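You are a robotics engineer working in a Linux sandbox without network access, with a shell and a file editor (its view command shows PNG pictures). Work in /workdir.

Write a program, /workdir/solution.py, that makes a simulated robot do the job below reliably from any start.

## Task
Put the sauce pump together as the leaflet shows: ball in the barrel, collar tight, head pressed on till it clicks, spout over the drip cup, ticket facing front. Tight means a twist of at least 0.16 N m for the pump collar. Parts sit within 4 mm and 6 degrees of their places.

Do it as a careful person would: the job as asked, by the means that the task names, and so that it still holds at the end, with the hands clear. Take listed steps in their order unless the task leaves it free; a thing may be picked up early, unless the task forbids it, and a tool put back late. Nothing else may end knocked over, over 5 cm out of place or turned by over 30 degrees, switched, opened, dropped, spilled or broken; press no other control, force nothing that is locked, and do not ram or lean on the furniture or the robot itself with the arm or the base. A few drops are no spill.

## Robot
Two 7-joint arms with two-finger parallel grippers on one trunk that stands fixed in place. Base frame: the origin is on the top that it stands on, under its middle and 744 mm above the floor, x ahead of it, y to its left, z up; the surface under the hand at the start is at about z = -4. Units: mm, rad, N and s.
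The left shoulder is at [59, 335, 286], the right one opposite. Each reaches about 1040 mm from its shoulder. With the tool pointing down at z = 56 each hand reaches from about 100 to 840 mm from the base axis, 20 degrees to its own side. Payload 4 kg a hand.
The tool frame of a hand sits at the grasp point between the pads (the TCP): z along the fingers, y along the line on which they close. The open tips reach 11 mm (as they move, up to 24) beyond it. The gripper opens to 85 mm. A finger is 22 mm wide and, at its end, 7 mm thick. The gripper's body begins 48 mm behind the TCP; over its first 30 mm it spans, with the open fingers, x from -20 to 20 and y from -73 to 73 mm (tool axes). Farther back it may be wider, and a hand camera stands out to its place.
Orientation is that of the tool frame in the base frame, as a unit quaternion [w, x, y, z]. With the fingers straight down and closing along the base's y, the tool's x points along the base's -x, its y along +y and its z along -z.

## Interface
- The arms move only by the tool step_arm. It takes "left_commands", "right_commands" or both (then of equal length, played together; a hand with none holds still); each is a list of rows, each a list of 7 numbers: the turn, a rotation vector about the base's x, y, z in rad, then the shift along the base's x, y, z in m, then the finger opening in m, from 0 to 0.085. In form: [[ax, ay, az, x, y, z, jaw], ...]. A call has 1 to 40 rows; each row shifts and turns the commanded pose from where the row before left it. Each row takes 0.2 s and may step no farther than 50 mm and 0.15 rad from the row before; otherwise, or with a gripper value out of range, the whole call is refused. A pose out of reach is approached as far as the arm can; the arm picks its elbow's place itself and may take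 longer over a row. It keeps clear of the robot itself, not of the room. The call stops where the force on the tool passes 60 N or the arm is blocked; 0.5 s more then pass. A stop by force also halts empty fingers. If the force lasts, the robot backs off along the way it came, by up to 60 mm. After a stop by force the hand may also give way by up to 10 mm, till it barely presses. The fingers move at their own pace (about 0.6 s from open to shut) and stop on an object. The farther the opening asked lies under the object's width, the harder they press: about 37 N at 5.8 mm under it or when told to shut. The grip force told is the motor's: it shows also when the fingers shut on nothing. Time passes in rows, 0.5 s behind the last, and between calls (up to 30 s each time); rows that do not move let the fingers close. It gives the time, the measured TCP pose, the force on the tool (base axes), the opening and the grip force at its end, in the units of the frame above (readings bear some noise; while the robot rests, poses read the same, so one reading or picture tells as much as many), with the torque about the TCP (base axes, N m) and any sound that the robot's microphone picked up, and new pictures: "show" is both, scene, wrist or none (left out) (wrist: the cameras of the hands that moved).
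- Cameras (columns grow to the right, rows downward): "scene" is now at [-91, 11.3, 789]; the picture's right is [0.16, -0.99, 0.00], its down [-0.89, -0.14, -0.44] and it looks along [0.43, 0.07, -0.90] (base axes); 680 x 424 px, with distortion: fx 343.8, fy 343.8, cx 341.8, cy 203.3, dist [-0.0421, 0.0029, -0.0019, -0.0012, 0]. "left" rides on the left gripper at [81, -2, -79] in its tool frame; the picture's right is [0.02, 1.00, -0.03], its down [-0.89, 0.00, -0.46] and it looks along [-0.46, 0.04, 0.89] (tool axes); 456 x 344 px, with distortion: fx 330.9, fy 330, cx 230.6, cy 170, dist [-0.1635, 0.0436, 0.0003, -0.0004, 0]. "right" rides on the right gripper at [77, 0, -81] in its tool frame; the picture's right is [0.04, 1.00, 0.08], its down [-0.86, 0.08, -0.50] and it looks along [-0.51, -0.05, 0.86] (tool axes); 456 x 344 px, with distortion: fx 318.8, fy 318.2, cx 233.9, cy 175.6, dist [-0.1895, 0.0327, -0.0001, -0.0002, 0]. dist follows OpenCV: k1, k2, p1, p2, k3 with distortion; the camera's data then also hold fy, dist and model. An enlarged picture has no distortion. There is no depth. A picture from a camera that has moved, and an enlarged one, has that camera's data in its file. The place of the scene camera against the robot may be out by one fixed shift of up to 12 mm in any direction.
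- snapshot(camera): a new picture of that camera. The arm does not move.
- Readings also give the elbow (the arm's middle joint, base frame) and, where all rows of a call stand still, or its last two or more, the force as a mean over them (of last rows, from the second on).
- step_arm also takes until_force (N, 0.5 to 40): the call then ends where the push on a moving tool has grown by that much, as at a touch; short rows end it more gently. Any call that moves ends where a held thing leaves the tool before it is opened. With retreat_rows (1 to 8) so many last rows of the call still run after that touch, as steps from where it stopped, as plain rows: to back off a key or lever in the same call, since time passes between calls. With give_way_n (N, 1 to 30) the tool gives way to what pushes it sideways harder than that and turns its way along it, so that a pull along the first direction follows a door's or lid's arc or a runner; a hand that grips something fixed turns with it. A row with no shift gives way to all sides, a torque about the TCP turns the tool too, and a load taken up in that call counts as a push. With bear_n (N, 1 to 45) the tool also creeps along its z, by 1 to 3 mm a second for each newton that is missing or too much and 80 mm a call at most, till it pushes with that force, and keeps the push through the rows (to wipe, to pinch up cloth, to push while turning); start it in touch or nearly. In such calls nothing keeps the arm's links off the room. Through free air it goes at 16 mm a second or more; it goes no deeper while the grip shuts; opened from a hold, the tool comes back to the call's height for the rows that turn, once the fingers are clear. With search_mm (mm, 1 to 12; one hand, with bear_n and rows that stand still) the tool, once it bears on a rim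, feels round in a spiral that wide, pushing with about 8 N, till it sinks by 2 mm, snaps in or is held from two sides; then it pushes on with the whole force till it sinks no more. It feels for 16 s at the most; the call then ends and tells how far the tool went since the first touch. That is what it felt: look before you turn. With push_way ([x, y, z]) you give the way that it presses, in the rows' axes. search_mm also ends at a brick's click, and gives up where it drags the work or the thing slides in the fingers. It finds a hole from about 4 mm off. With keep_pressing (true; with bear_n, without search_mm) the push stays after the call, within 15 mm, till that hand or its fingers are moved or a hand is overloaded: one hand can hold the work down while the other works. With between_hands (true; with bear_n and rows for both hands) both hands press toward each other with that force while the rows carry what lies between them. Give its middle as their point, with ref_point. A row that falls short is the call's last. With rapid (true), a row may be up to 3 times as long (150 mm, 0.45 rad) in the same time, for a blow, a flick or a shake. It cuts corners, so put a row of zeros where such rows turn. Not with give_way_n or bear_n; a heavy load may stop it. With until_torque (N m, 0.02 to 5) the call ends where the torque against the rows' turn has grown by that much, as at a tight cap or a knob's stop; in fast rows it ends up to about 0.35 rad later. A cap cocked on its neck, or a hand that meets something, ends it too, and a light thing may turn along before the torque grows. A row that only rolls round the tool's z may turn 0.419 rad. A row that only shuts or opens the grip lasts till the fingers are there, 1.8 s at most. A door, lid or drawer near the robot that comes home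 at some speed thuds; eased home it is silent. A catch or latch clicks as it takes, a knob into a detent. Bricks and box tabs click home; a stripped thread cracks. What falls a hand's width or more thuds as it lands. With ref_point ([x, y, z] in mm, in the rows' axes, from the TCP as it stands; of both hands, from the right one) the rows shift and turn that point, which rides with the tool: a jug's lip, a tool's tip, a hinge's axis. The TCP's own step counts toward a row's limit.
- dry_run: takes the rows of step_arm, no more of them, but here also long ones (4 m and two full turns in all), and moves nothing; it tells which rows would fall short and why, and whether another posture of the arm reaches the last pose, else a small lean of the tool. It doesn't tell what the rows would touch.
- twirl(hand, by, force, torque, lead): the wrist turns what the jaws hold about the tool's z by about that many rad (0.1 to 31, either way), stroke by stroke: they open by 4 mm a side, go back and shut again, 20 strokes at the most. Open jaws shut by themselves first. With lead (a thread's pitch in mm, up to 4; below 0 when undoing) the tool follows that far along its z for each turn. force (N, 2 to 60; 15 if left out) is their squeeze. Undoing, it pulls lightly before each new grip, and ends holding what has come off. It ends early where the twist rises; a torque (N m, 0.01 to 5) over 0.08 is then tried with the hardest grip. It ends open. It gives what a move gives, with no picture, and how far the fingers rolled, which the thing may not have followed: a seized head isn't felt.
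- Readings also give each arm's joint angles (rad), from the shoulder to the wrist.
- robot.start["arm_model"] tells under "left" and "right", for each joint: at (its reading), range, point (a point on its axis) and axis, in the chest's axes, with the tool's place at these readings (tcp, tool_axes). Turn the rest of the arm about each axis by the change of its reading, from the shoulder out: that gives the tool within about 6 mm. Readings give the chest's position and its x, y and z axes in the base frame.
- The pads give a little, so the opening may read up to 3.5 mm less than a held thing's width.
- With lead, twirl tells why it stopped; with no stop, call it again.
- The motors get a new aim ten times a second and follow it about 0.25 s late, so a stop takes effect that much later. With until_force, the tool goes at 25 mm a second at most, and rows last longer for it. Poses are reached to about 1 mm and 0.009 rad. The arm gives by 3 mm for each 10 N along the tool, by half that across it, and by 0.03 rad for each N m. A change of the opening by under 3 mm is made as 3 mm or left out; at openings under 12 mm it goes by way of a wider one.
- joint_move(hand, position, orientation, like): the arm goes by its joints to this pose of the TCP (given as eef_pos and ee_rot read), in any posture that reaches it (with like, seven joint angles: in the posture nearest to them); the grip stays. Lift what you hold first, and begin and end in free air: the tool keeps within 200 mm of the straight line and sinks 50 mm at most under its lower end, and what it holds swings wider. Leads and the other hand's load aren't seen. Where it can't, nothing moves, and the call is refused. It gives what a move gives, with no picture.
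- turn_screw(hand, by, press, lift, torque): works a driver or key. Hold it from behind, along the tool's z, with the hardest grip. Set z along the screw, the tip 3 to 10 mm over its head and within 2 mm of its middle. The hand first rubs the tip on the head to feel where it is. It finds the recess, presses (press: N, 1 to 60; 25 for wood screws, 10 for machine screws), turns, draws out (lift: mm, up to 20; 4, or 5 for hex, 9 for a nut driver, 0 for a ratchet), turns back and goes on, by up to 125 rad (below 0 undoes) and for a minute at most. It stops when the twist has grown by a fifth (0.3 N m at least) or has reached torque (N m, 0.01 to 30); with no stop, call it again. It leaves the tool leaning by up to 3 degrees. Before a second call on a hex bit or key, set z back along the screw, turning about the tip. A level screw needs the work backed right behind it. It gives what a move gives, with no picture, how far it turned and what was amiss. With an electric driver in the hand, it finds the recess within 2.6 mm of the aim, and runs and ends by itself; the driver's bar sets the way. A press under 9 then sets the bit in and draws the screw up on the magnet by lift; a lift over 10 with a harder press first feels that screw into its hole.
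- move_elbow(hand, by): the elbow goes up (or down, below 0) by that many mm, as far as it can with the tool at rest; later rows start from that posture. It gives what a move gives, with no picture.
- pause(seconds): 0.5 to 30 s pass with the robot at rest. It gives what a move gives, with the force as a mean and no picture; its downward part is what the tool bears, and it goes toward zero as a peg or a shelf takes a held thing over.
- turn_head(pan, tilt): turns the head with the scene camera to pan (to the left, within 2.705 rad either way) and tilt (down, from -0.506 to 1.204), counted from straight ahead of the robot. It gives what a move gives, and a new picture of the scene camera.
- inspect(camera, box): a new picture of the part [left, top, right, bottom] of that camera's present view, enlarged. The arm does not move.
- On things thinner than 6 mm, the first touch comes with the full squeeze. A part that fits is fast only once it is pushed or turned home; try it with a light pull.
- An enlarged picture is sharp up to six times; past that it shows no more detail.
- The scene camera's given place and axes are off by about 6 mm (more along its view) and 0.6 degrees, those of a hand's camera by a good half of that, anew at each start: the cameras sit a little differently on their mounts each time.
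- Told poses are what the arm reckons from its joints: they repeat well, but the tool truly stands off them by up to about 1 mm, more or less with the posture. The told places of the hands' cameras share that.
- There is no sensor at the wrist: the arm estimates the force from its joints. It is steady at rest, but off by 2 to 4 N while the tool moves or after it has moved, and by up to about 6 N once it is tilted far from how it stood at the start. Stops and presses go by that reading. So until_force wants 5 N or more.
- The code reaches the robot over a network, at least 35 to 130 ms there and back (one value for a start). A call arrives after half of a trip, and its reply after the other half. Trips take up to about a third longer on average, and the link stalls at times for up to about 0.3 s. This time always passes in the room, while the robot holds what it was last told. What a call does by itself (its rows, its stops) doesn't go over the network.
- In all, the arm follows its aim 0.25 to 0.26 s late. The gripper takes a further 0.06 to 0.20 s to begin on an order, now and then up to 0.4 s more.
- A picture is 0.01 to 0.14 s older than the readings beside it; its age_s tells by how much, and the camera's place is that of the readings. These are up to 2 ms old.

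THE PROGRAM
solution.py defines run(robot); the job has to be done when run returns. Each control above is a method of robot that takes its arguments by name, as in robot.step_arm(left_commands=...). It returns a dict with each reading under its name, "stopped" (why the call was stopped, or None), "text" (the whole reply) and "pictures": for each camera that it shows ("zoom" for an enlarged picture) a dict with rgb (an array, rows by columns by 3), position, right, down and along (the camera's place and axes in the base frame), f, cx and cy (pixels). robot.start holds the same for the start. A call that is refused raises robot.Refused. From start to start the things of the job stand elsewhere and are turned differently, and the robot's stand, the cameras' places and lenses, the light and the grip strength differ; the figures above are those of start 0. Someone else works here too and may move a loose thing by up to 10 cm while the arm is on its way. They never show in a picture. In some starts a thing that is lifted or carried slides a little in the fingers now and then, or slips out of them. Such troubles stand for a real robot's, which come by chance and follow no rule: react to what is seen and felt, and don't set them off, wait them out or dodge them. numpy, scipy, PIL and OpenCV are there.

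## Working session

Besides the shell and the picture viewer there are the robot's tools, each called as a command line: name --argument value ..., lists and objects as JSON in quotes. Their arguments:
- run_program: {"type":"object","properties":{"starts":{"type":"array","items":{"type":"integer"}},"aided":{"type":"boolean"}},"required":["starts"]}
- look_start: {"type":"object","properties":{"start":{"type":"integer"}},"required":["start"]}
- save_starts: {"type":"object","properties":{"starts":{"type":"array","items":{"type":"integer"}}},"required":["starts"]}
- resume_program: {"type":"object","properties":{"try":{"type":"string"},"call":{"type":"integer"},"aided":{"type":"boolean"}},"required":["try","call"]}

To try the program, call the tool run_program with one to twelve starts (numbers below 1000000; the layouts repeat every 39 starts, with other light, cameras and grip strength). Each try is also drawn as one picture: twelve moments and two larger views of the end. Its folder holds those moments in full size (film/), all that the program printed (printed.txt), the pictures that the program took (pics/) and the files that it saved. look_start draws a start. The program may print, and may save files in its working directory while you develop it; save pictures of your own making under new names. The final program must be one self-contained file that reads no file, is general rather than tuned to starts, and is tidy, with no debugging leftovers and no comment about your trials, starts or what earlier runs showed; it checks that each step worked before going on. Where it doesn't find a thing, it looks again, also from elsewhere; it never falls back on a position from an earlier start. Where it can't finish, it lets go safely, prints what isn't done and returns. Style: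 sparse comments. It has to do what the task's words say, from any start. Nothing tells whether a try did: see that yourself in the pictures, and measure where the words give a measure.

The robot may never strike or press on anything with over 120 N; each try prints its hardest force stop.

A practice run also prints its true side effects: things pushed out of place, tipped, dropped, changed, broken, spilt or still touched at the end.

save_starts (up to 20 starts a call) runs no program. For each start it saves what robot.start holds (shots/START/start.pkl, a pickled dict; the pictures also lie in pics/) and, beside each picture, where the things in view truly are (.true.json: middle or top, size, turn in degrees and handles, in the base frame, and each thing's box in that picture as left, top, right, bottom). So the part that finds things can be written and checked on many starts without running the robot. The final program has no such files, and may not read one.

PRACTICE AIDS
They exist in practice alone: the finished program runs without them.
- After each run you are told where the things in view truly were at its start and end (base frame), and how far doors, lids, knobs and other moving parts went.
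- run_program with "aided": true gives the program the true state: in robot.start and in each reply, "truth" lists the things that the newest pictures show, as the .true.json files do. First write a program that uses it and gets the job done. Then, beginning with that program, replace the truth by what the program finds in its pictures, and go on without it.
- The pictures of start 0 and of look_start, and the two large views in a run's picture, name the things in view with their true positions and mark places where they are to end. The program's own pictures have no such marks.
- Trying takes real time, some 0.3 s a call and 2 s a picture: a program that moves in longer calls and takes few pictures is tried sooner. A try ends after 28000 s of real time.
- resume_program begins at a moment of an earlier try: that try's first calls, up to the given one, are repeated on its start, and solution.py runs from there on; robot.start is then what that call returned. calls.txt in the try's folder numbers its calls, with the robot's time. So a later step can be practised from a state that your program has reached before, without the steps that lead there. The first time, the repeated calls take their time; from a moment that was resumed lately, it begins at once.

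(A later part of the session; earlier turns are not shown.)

```bash
cd /workdir && ls && wc -l src/* && cat src/80_task.py
```

```text
__pycache__
a.txt
ap.sh
b.txt
ba.py
ba0.pkl
ba2.py
build.py
col.pkl
dev.py
ds.py
ed.py
hooks.py
jd.py
mont.py
mv.py
neg.py
o.sh
p_find.py
p_survey.py
pics
probe_lib.py
pv.py
runs
shots
solution.py
src
st.py
start0
t1.py
t10.py
t11.py
t12.py
t13.py
t14.py
t15.py
t2.py
t3.py
t4.py
t5.py
t6.py
t7.py
t8.py
t9.py
truth.py
v
  376 src/10_geometry.py
  132 src/20_models.py
  361 src/30_vision.py
  157 src/40_world.py
  195 src/50_robot.py
  153 src/55_motion.py
  231 src/60_sight.py
   94 src/70_plan.py
  287 src/80_task.py
 1986 total
# ---------------------------------------------------------------- the job

# The leaflet's steps: the part, the thing that takes it and its place there; the heights over that place
# at which it is lined up and at which it first comes to rest; and the push in N that it is set in with.
Step = namedtuple("Step", "part parent place hovers rests push")
STEPS = [
    Step("pot", "stand", (0, 0, 5.3), [90], 0, 6),
    Step("lid", "pot", (0, 0, 95.2), [25], 0, 6),
    Step("barrel", "lid", (0, 0, -85.5), [128, 72], 0, 6),
    Step("ball", "barrel", (0, 0, 60), [84], 0, 6),
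    Step("spring", "barrel", (0, 0, 75), [66], 0, 6),
    Step("plunger", "barrel", (0, 0, 111), [31], 13, 20),
    Step("collar", "lid", (0, 0, 17.2), [86], 8, 6),
    Step("head", "plunger", (0, 0, 57.2), [21], 1, 36),
    Step("cup", "stand", (-95, 0, 5.3), [18], 0, 6),
    Step("ticket", "stand", (-48.6, -100, 7), [24], 0, 6),
]
PARTS = [step.part for step in STEPS]
HIDDEN = "ball", "spring"
TOUCH = 6.0
GIVE = 0.3  # mm that the arm yields for each N


class Seat:
    """The pose that a part is to take, and the height that the fingers have to stay above."""

    def __init__(self, step, at, symmetry, rim):
        self.step, self.at, self.symmetry, self.rim = step, at, symmetry, rim

    def tool_pose(self, at, tool, jaw):
        T = at @ tool
        return shifted(T, EZ * max(0, self.rim + 1.5 - hand_model("hand", jaw).moved(T).foot))

    def options(self, arm, tool, jaw):
        poses = [at @ tool for at in spins(self.at, self.symmetry)]
        rise = (self.tool_pose(self.at, tool, jaw) - poses[0])[:3, 3]
        return [(arm, shifted(T, rise)) for T in poses]

    def miss(self, body):
        """How far a body's top is off sideways and upward, and by what angle it is turned."""
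        error = inverse(nearest_spin(self.at, body.at, self.symmetry)) @ body.at
        top = EZ * body.height
        offset = apply(error, top) - top
        return norm(offset[:2]), offset[2], norm(rotvec_of(error[:3, :3]))


class Job:
    def __init__(self, robot):
        self.rig, self.world = Rig(robot), World()
        self.mover = Mover(self.rig, self.world)
        self.sight = Sight(self.rig, self.world, self.mover)
        self.done, self.homes, self.pressed, self.tight = [], {}, set(), False

    def seat(self, step):
        parent, place = self.world[step.parent], np.multiply(step.place, self.world.scale)
        origin, yaw = apply(parent.at, (*place[:2], parent.height)) + EZ * (place[2] - parent.height), parent.yaw
        if step.part == "head":
            yaw = heading(origin - self.seat(STEPS[PARTS.index("cup")]).at[:3, 3])
        rim = parent.top if step.parent == "barrel" else self.world.table
        return Seat(step, upright(origin, yaw), symmetry_of(step.part), rim)

    def free_seats(self, body):
        step = Step(body.name, None, None, [20], 0, TOUCH)
        spots = self.world.free_spots(self.sight.overview, norm(body.hull[:, :2]).max() + 30, body.name)
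        return [Seat(step, pose(spot), 0, self.world.table) for spot in spots]

    def pick(self, name, seats):
        """Takes a part in a grip that suits the first of the seats that it can be brought to."""
        for _ in range(4):
            body = self.world[name]
            plan = plan_transfer(self.mover, body, seats)
            arm, grip = plan.arm, plan.grip
            lift = EZ * (body.top + 20 - hand_model("hand", grip.jaw).moved(plan.pick).foot)
            self.mover.bring(arm, shifted(plan.pick, lift), grip.jaw)
            seen = self.sight.refresh(name)
            target = nearest_spin(seen.at, body.at, symmetry_of(name)) @ inverse(body.at) @ plan.pick
            if is_near(shifted(target, lift), arm.aim, 5, 0.1):
                break
        else:
            raise Trouble(f"the {name} does not stay in one place")
        arm.move([shifted(target, lift)])
        if arm.lower(target, TOUCH + 2) < 2:
            arm.set_jaw(max(grip.width - 6, 0))
        if not arm.is_gripping or abs(arm.opening - grip.width) > 4:
            self.mover.failures.append((arm, target))
            arm.set_jaw(grip.jaw)
            arm.move([shifted(target, lift)], stride=15)
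            raise Trouble(f"the fingers did not get hold of the {name}")
        arm.load = seen.moved(inverse(target) @ seen.at)
        self.homes[name] = self.world.bodies.pop(name)
        arm.move([shifted(target, lift)], stride=12)
        return arm

    def line_up(self, arm, seat, T, height):
        """Holds the part over its seat, measures both, and returns the seat and the tool's pose at it."""
        for attempt in range(5):
            at = nearest_spin(seat.at, T @ arm.load.at, seat.symmetry)
            hover = shifted(at, EZ * height * self.world.scale) @ inverse(arm.load.at)
            settled = attempt and is_near(hover, arm.aim, 2, 0.02)
            if is_near(hover, shifted(arm.aim, EZ * (hover - arm.aim)[2, 3]), 10, 0.2):
                arm.move([hover], stride=15)
            else:
                self.mover.bring(arm, hover)
            if not arm.is_gripping:
                raise Trouble(f"the {arm.load.name} slipped out")
            if settled:
                return seat, seat.tool_pose(at, inverse(arm.load.at), arm.opening)
            self.sight.measure_held(arm, seat.step.parent)
            seat = self.seat(seat.step) if seat.step.parent else seat
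        raise Trouble(f"the {arm.load.name} does not line up")

    def insert(self, arm, seat, T):
        """Lowers the held part into a seat. Returns whether it has yet to fall the rest of the way."""
        step = seat.step
        for attempt in range(3):
            for height in step.hovers[-1:] if attempt else step.hovers:
                seat, T = self.line_up(arm, seat, T, height)
            falls = seat.miss(arm.load.moved(T @ arm.load.at))[1] > 1
            bottom = T if falls else shifted(T, -EZ * (2 + GIVE * step.push))
            arm.lower(bottom, step.push)
            if attempt and (arm.at - T)[2, 3] > step.rests + 2:
                arm.follow([], rest=2, bear_n=min(step.push + 4 * attempt, 45), search_mm=3, push_way=[0, 0, -1])
                arm.lower(shifted(arm.aim, EZ * (bottom - arm.aim)[2, 3]), step.push)
            gap = (arm.at - T)[2, 3]
            if step.push > TOUCH:
                arm.move([arm.at], stride=15)
                self.sight.measure_held(arm, None)
                gap = seat.miss(arm.held)[1]
            if gap <= step.rests + 2:
                return falls
            arm.rise(8)
        raise Trouble(f"the {step.part} does not go in")

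    def deliver(self, arm, seats):
        """Puts the held part into the first of the seats that the hand can bring it to."""
        for seat, gap in itertools.product(seats, (14, 6)):
            jaw = max(arm.opening + gap, 12.5)
            T = self.mover.best_pose(seat.options(arm, inverse(arm.load.at), arm.opening), jaw)[2]
            if T is not None:
                falls = self.insert(arm, seat, T)
                body = self.let_go(arm, jaw)
                if falls:
                    self.world.put(body.moved(nearest_spin(seat.at, body.at, 0)))
                return
        raise Trouble(f"there is no way to put the {arm.load.name} down")

    def let_go(self, arm, jaw):
        body, arm.load = arm.held, None
        self.world.put(body)
        arm.set_jaw(jaw)
        arm.rise(max(body.top + 20 - arm.bodies()[0].foot, 20))
        return body

    def from_above(self, point, opening, jaw, ignored, lift):
        """Brings a hand straight over a point. Returns it and the pose that puts its fingertips there."""
        poses = [at @ pose(EZ * fingertip(opening), DOWN) for at in spins(pose(point), 0)]
        return self.mover.visit(list(itertools.product(self.rig.arms, poses)), jaw, ignored, lift)

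    def tighten(self):
        collar, hold = self.world["collar"], HOLDS["collar"][0]
        point = np.r_[self.world["lid"].point((0, 0, 27.8))[:2], collar.point(EZ * hold.floor)[2]]
        width = hold.width * collar.scale
        arm, T = self.from_above(point, width, width + 14, ["collar", "plunger"], 35)
        if arm.lower(T, TOUCH + 2) > 2:
            raise Trouble("the fingers met something on their way to the collar")
        reply = self.rig.call("twirl", hand=arm.side, by=20, force=25, torque=0.4, lead=4)
        arm.aim, arm.samples, arm.jaw = arm.at, 1, min(arm.opening, 85.0)
        arm.rise(40)
        self.follow_pump()
        return "rose to the torque" in reply["text"]

    def follow_pump(self):
        """Measures the pump again after it has shifted within the play of its well."""
        before = self.world["lid"]
        stack = [self.world[name] for name in self.done]
        self.sight.update(before)
        change = self.world["lid"].at @ inverse(before.at)
        for body in stack:
            self.world.put(body.moved(change @ body.at))

    def press(self, name):
        """Presses a part home from the top with shut fingertips."""
        body = self.world[name]
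        arm, T = self.from_above(body.origin + body.axis * body.height, 0, 0, [name], 20)
        arm.lower(shifted(T, -3 * EZ), TOUCH)
        for force in (20, 32, 45):
            if arm.follow([], rest=8, bear_n=force).get("heard"):
                break
        arm.move([shifted(T, 25 * EZ)], stride=15)
        arm.set_jaw(60)
        self.pressed.add(name)

    def clear_way(self, step):
        """Puts aside the loose parts that lie where this one has to go."""
        ghost = self.world[step.part].moved(self.seat(step).at)
        for body in self.world.without(step.part, *self.done):
            if body.name in PARTS and ghost.clearance(body.cloud * (1, 1, 0) + EZ * ghost.foot) < 4 and step.parent == "stand":
                seats = self.free_seats(body)
                self.deliver(self.pick(body.name, seats), seats)

    def locate(self, step):
        """Where a part is. One that was put in its seat or lost on the way is looked for there first."""
        name, seat = step.part, self.seat(step)
        body, seated = self.world.bodies.get(name), Body(name, SHAPES[name], seat.at, self.world.scale)
        if body and seat.miss(body)[0] > 15:
            return body
        if name in HIDDEN:
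            if name in self.sight.contents(self.world["barrel"]):
                self.world.put(seated)
                return seated
        elif body:
            return self.sight.refresh(name)
        elif name in self.homes and self.sight.update(seated, Sight.SURE):
            return self.world[name]
        return self.sight.search(name)

    def advance(self, step):
        """Does the next thing that a step needs. Returns whether it is complete."""
        name = step.part
        for arm in self.rig.arms:
            if arm.load:
                self.deliver(arm, [self.seat(step)] * (arm.load.name == name) + self.free_seats(arm.load))
        body = self.locate(step)
        aside, above, angle = self.seat(step).miss(body)
        log('miss',name,round(aside,1),round(above,1),round(np.degrees(angle),1))
        if aside > 3.5 or angle > 0.075 or above > step.rests + 3:
            self.sight.check([part for part in PARTS if part != name and part not in self.done])
            self.clear_way(step)
            seats = [self.seat(step)] + self.free_seats(body)
            self.deliver(self.pick(name, seats), seats)
        elif name == "collar" and not self.tight:
            self.tight = self.tighten()
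        elif above > (5 if name == "plunger" and name in self.pressed else 3):
            self.press(name)
        else:
            return True
        return False

    def install(self, step):
        for _ in range(6):
            try:
                if self.advance(step):
                    return
            except Trouble as trouble:
                print(f"Trouble with the {step.part}: {trouble}.")
                for arm in self.rig.arms:
                    if arm.load:
                        arm.set_jaw(arm.jaw)
                        arm.load = arm.load if arm.is_gripping else None
        raise Trouble(f"the {step.part} could not be put in its place")

    def prepare(self):
        self.sight.calibrate()
        self.sight.find(["board", "pot", "lid", "barrel", "collar", "head", "cup", "ticket", "plunger", "spring", "ball"])
        if "ticket" in self.world.bodies:
            ticket = self.world["ticket"]
            under = upright((*ticket.origin[:2], self.world.table), ticket.yaw)
            self.sight.update(Body("rest", SHAPES["rest"], under, self.world.scale))

    def assemble(self):
        for step in STEPS[len(self.done):]:
            self.install(step)
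            self.done.append(step.part)

    def finish(self):
        """Sets down whatever a hand still holds and takes both hands away."""
        for arm in self.rig.arms:
            if arm.load:
                with suppress(Trouble):
                    self.deliver(arm, self.free_seats(arm.load))
            if arm.load:
                with suppress(Trouble):
                    arm.lower(shifted(arm.aim, EZ * (self.world.table - arm.held.foot)), TOUCH)
                    self.let_go(arm, arm.opening + 10)
        with suppress(Trouble):
            self.mover.park_all()


def run(robot):
    job = Job(robot)
    try:
        job.prepare()
        job.assemble()
    except Trouble as trouble:
        print(f"Stopped because {trouble}. Not done: {', '.join(PARTS[len(job.done):])}.")
    finally:
        job.finish()
```

```bash
cd /workdir && cat src/55_motion.py src/70_plan.py
```

```text
# ---------------------------------------------------------------- travel

def straight(a, b, step=30.0):
    count = int(norm(b[:3, 3] - a[:3, 3]) / step + 0.99)
    return [shifted(a, (b[:3, 3] - a[:3, 3]) * k / count) for k in range(1, count + 1)]


class Mover:
    """Takes the hands from place to place without touching anything."""

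    ROOM, ALOFT = 22.0, 460.0

    def __init__(self, rig, world):
        self.rig, self.world = rig, world
        self.busy, self.failures = None, []

    def obstacles(self, arm, *ignored):
        return np.vstack([body.cloud for body in self.rig.bodies(arm) + self.world.without(*ignored)])

    def arc(self, arm, a, b):
        """Poses from a to b that swing round the shoulder and keep the wrist off its stop."""
        first, last, roll = arm.posture(a), arm.posture(b), arm.present_posture()[3]
        first[3] = roll + wrap(first[3] - roll)
        change = last - first
        turning = np.hypot(change[0] + change[3], norm(change[4:]))
        count = int(max(turning / 0.13, norm(b[:3, 3] - a[:3, 3]) / 38)) + 1
        poses = [arm.pose_of(first + change * k / count) for k in range(1, count + 1)]
        for T, z in zip(poses, np.linspace(a[2, 3], b[2, 3], count + 1)[1:]):
            T[2, 3] = z
        return [arm.within_reach(T) for T in poses]

    def routes(self, arm, goal, jaw, heights):
        """Ways to the goal as (up, across, down), the low and roomy ones first."""
        points, start = self.obstacles(arm), arm.aim

        def room(poses, opening, least=-np.inf):
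            result = self.ROOM
            for T, rider in itertools.product(poses, [hand_model("hand", opening)] + ([arm.load] if arm.load else [])):
                body = rider.moved(T @ rider.at)
                result = min(result, body.clearance(points), body.foot - self.world.table)
                if result < least:
                    break
            return result

        def leg(end, height, opening):
            least = min(room([end], opening) - 1.5, 12)
            for way in (EZ, end[:3, 2] / end[2, 2]):
                poses = [arm.within_reach(T) for T in straight(end, shifted(end, way * (height - end[2, 3])))]
                if room(poses, opening, least) >= least:
                    return [end] + poses

        narrow = []
        for height in heights:
            up, down = leg(start, height, arm.opening), leg(goal, height, jaw)
            if up and down:
                across = self.arc(arm, up[-1], down[-1])
                width, route = room(up[-1:] + across, max(arm.opening, jaw), 5), (up[1:], across, down[-2::-1])
                if width >= self.ROOM:
                    yield route
                elif width >= 5:
                    narrow.append((width, route))
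        yield from (route for _, route in sorted(narrow, key=lambda entry: -entry[0]))

    def travel(self, arm, goal, jaw=None):
        """Takes a hand to a pose. A new opening is set on the way, where there is room for it."""
        jaw = arm.jaw if jaw is None else jaw
        if is_near(arm.aim, goal, 3, 0.03) and jaw == arm.jaw:
            return
        heights = max(arm.aim[2, 3], goal[2, 3]) + np.array([0, 15, 40, 70, 110, 150, 200, 260, 330])
        for up, across, down in itertools.islice(self.routes(arm, goal, jaw, heights), 4):
            route = up + across + down
            if arm.can_follow(route[::-len(route) // 20][::-1]):
                if jaw != arm.jaw:
                    arm.move(up)
                    arm.set_jaw(jaw)
                    route = across + down
                return arm.move(route)
        for up, across, down in self.routes(arm, goal, jaw, [self.ALOFT]):
            arm.move(up)
            arm.set_jaw(jaw)
            arm.jump(across[-1])
            if not down or arm.can_follow(down):
                return arm.move(down)
        raise Trouble(f"there is no clear way for the {arm.side} hand")

    def park(self, arm):
        """Puts a hand aside, from where its camera watches the stand."""
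        place = np.array([230.0, 600 * arm.sign, 350])
        out = heading(place - (self.world["stand"].origin if "stand" in self.world.bodies else (350, 0, 0)))
        self.travel(arm, pose(place, turn(level(out + PI / 2) * 0.5) @ turn(EZ * out) @ DOWN), 85.0)

    def park_all(self, besides=None):
        for arm in sorted(self.rig.arms, key=lambda arm: -abs(arm.aim[1, 3])):
            if arm is not besides:
                self.park(arm)

    def bring(self, arm, goal, jaw=None):
        """Travels with the other hand out of the way. A goal that can't be reached is avoided from then on."""
        self.park_all(besides=arm)
        self.busy = arm
        try:
            self.travel(arm, goal, jaw)
        except Trouble:
            self.failures.append((arm, goal))
            raise

    def effort(self, arm, T):
        """How awkward a pose is for an arm."""
        roll, stretch = abs(arm.posture(T)[3]), norm(arm.wrist(T))
        if roll > 2.7 or T[2, 2] > -0.5 or not (arm.reaches(T) and arm.reaches(shifted(T, 50 * EZ))):
            return np.inf
        cost = 6 * ramp(roll, 1.5, 2.7) ** 2 + 3 * ramp(stretch, 640, 720) ** 2 + 3 * ramp(stretch, 330, 256) ** 2
        cost += sum(10 * ramp(np.abs(T - F)[:3, :3].max(), 0.9, 0) for other, F in self.failures
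                    if other is arm and norm((T - F)[:2, 3]) < 50)
        return cost + 0.1 * roll + 0.2 * np.abs(T - arm.aim)[:3, :3].max() + 0.001 * norm((T - arm.aim)[:3, 3])

    def crowding(self, T, jaw, ignored):
        """How near a hand at a pose comes to other things, and how much they block its camera."""
        hand, bodies = hand_model("hand", jaw).moved(T), self.world.without(*ignored)
        points = np.vstack([body.cloud for body in bodies])
        room = hand.clearance(points[points[:, 2] > hand.foot - 0.3])
        room = min([room] + [hand.clearance(body.cloud) - 10 for body in self.rig.fixtures])
        if room < 1.5 or hand.foot < self.world.table + 1:
            return np.inf
        tips = hand.point(circle(8) * 10 + EZ * fingertip(jaw))
        hidden = ~in_sight(tips, hand.point((80, 0, -80)) + 30 * EZ, bodies, 15)
        return 14 * ramp(room, 16, 1.5) ** 2 + 3 * hidden.mean()

    def best_pose(self, options, jaw, ignored=(), limit=np.inf):
        """The cheapest of some (arm, tool pose) pairs, as (cost, arm, pose)."""
        best = limit, None, None
        for effort, arm, T in sorted(((self.effort(*option), *option) for option in options), key=lambda entry: entry[0]):
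            if effort >= best[0]:
                break
            cost = effort + self.crowding(T, jaw, ignored)
            if cost < best[0]:
                best = cost, arm, T
        return best

    def visit(self, options, jaw, ignored=(), lift=0.0):
        """Brings a hand over the best of some (arm, tool pose) pairs, and returns that pair."""
        for _ in range(4):
            _, arm, T = self.best_pose(options, jaw, ignored)
            if arm is None:
                break
            try:
                self.bring(arm, shifted(T, lift * EZ), jaw)
                return arm, T
            except Trouble:
                options = [option for option in options if option[1] is not T]
        raise Trouble("neither hand can get there")


# ---------------------------------------------------------------- choosing a hand and a grip

# Where a part is held: the point between the pads, the closing direction, the width there,
# how far down the part the fingertips go, and a cost for holds that are meant for tight places.
Hold = namedtuple("Hold", "point across width floor cost", defaults=[0.0])
HOLDS = {
    "pot": [Hold((0, 48.4, 92), EY, 3, 80)],
    "lid": [Hold((0, 0, 20), level(k * PI / 8), 39.9, 11, 0.1 * k) for k in range(4)],
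    "barrel": [Hold((0, 0, 124), EY, 30, 118)],
    "ball": [Hold((0, 0, 6.65), EY, 13.3, 3)],
    "spring": [Hold((0, 0, 30), EY, 20.8, 22)],
    "plunger": [Hold((0, 0, 46), EY, 11.5, 32), Hold((0, 0, 53), EY, 11.5, 46, 4)],
    "collar": [Hold((0, 0, 24), EY, 50.4, 17), Hold((0, 0, 28), EY, 50.4, 24, 4)],
    "head": [Hold((0, 0, 17), EY, 32.5, 8)],
    "cup": [Hold((0, 0, 22), EY, 51.5, 11)],
    "ticket": [Hold((0, 0, 37), EX, 3.6, 28)],
}
PAD = 11.0
TILTS = np.radians([0, 12, -12, 24, -24, 36, -36, 47, -47])

Grip = namedtuple("Grip", "cost tool width jaw")
Plan = namedtuple("Plan", "cost arm grip pick")


def is_upright(body):
    return body.axis[2] > 0.9


def symmetry_of(name):
    return 1 if name == "ticket" else LOOKS[name].symmetry


def spins(at, symmetry):
    count = symmetry or 24
    return [at @ upright(0, 2 * PI * k / count) for k in range(count)]


def nearest_spin(at, like, symmetry):
    """A pose turned about its own axis, within a symmetry, to come nearest to another."""
    R = at[:3, :3].T @ like[:3, :3]
    angle = np.arctan2(R[1, 0] - R[0, 1], R[0, 0] + R[1, 1])
    return at @ upright(0, angle - wrap(angle, 2 * PI / symmetry) if symmetry else angle)


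def pad_spot(depth, tilt, jaw):
    """The point between the pads that lies depth above their lowest corner and well inside them."""
    cos, sin = np.cos(tilt), max(abs(np.sin(tilt)), 1e-6)
    inset = min(PAD, depth * max(1 / (cos + sin), 0.35 / sin))
    return np.array([np.sign(tilt) * (inset - PAD), 0, fingertip(jaw) - (depth - inset * sin) / cos])


def grips_on(body):
    """The ways to hold a body as it lies, with the tool's pose in the body's frame, plainest first."""
    grips = []
    for hold in HOLDS[body.name]:
        point, width = np.multiply(hold.point, body.scale), hold.width * body.scale
        down, depth = -EZ, point[2] - hold.floor * body.scale
        if not is_upright(body):
            down, depth = -body.at[2, :3], min(body.point(hold.point)[2] - body.foot - 2, 12)
        if abs(down @ hold.across) > 0.3:
            continue
        for side, tilt, gap, aside in itertools.product((1, -1), TILTS, (7, 3), (0, -5, 5)):
            y, spot = side * hold.across, pad_spot(depth, tilt, width) + aside * EX
            z = turn(y * tilt) @ unit(down - y * (down @ y))
            R = np.column_stack([np.cross(y, z), y, z])
            cost = hold.cost + 10 * tilt ** 2 + 2 * abs(tilt) + 0.5 * (7 - gap) + abs(aside)
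            if not aside or abs(spot[0]) <= 6:
                grips.append(Grip(cost, pose(point - R @ spot, R), width, max(width + 2 * gap, 12.5)))
    return sorted(grips, key=lambda grip: grip.cost)


def plan_transfer(mover, body, seats):
    """The best way to take a body from where it lies to the first of the seats that it can be brought to."""
    best, picks = Plan(np.inf, None, None, None), {}
    stances = spins(body.at, symmetry_of(body.name) if abs(body.axis[2]) > 0.9 else 1)
    choices = list(itertools.product(grips_on(body), mover.rig.arms))
    for seat in seats:
        for index, (grip, arm) in enumerate(choices):
            budget = best.cost - grip.cost
            if budget <= 0:
                break
            if index not in picks:
                picks[index] = mover.best_pose([(arm, at @ grip.tool) for at in stances], grip.jaw, [body.name], budget)
            first, _, pick = picks[index]
            if pick is not None:
                options = seat.options(arm, grip.tool, grip.width)
                second, _, place = mover.best_pose(options, grip.jaw, [body.name], budget - first)
                if place is not None:
                    best = Plan(grip.cost + first + second, arm, grip, pick)
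        if best.arm:
            return best
    raise Trouble(f"there is no way to grip the {body.name}")
```

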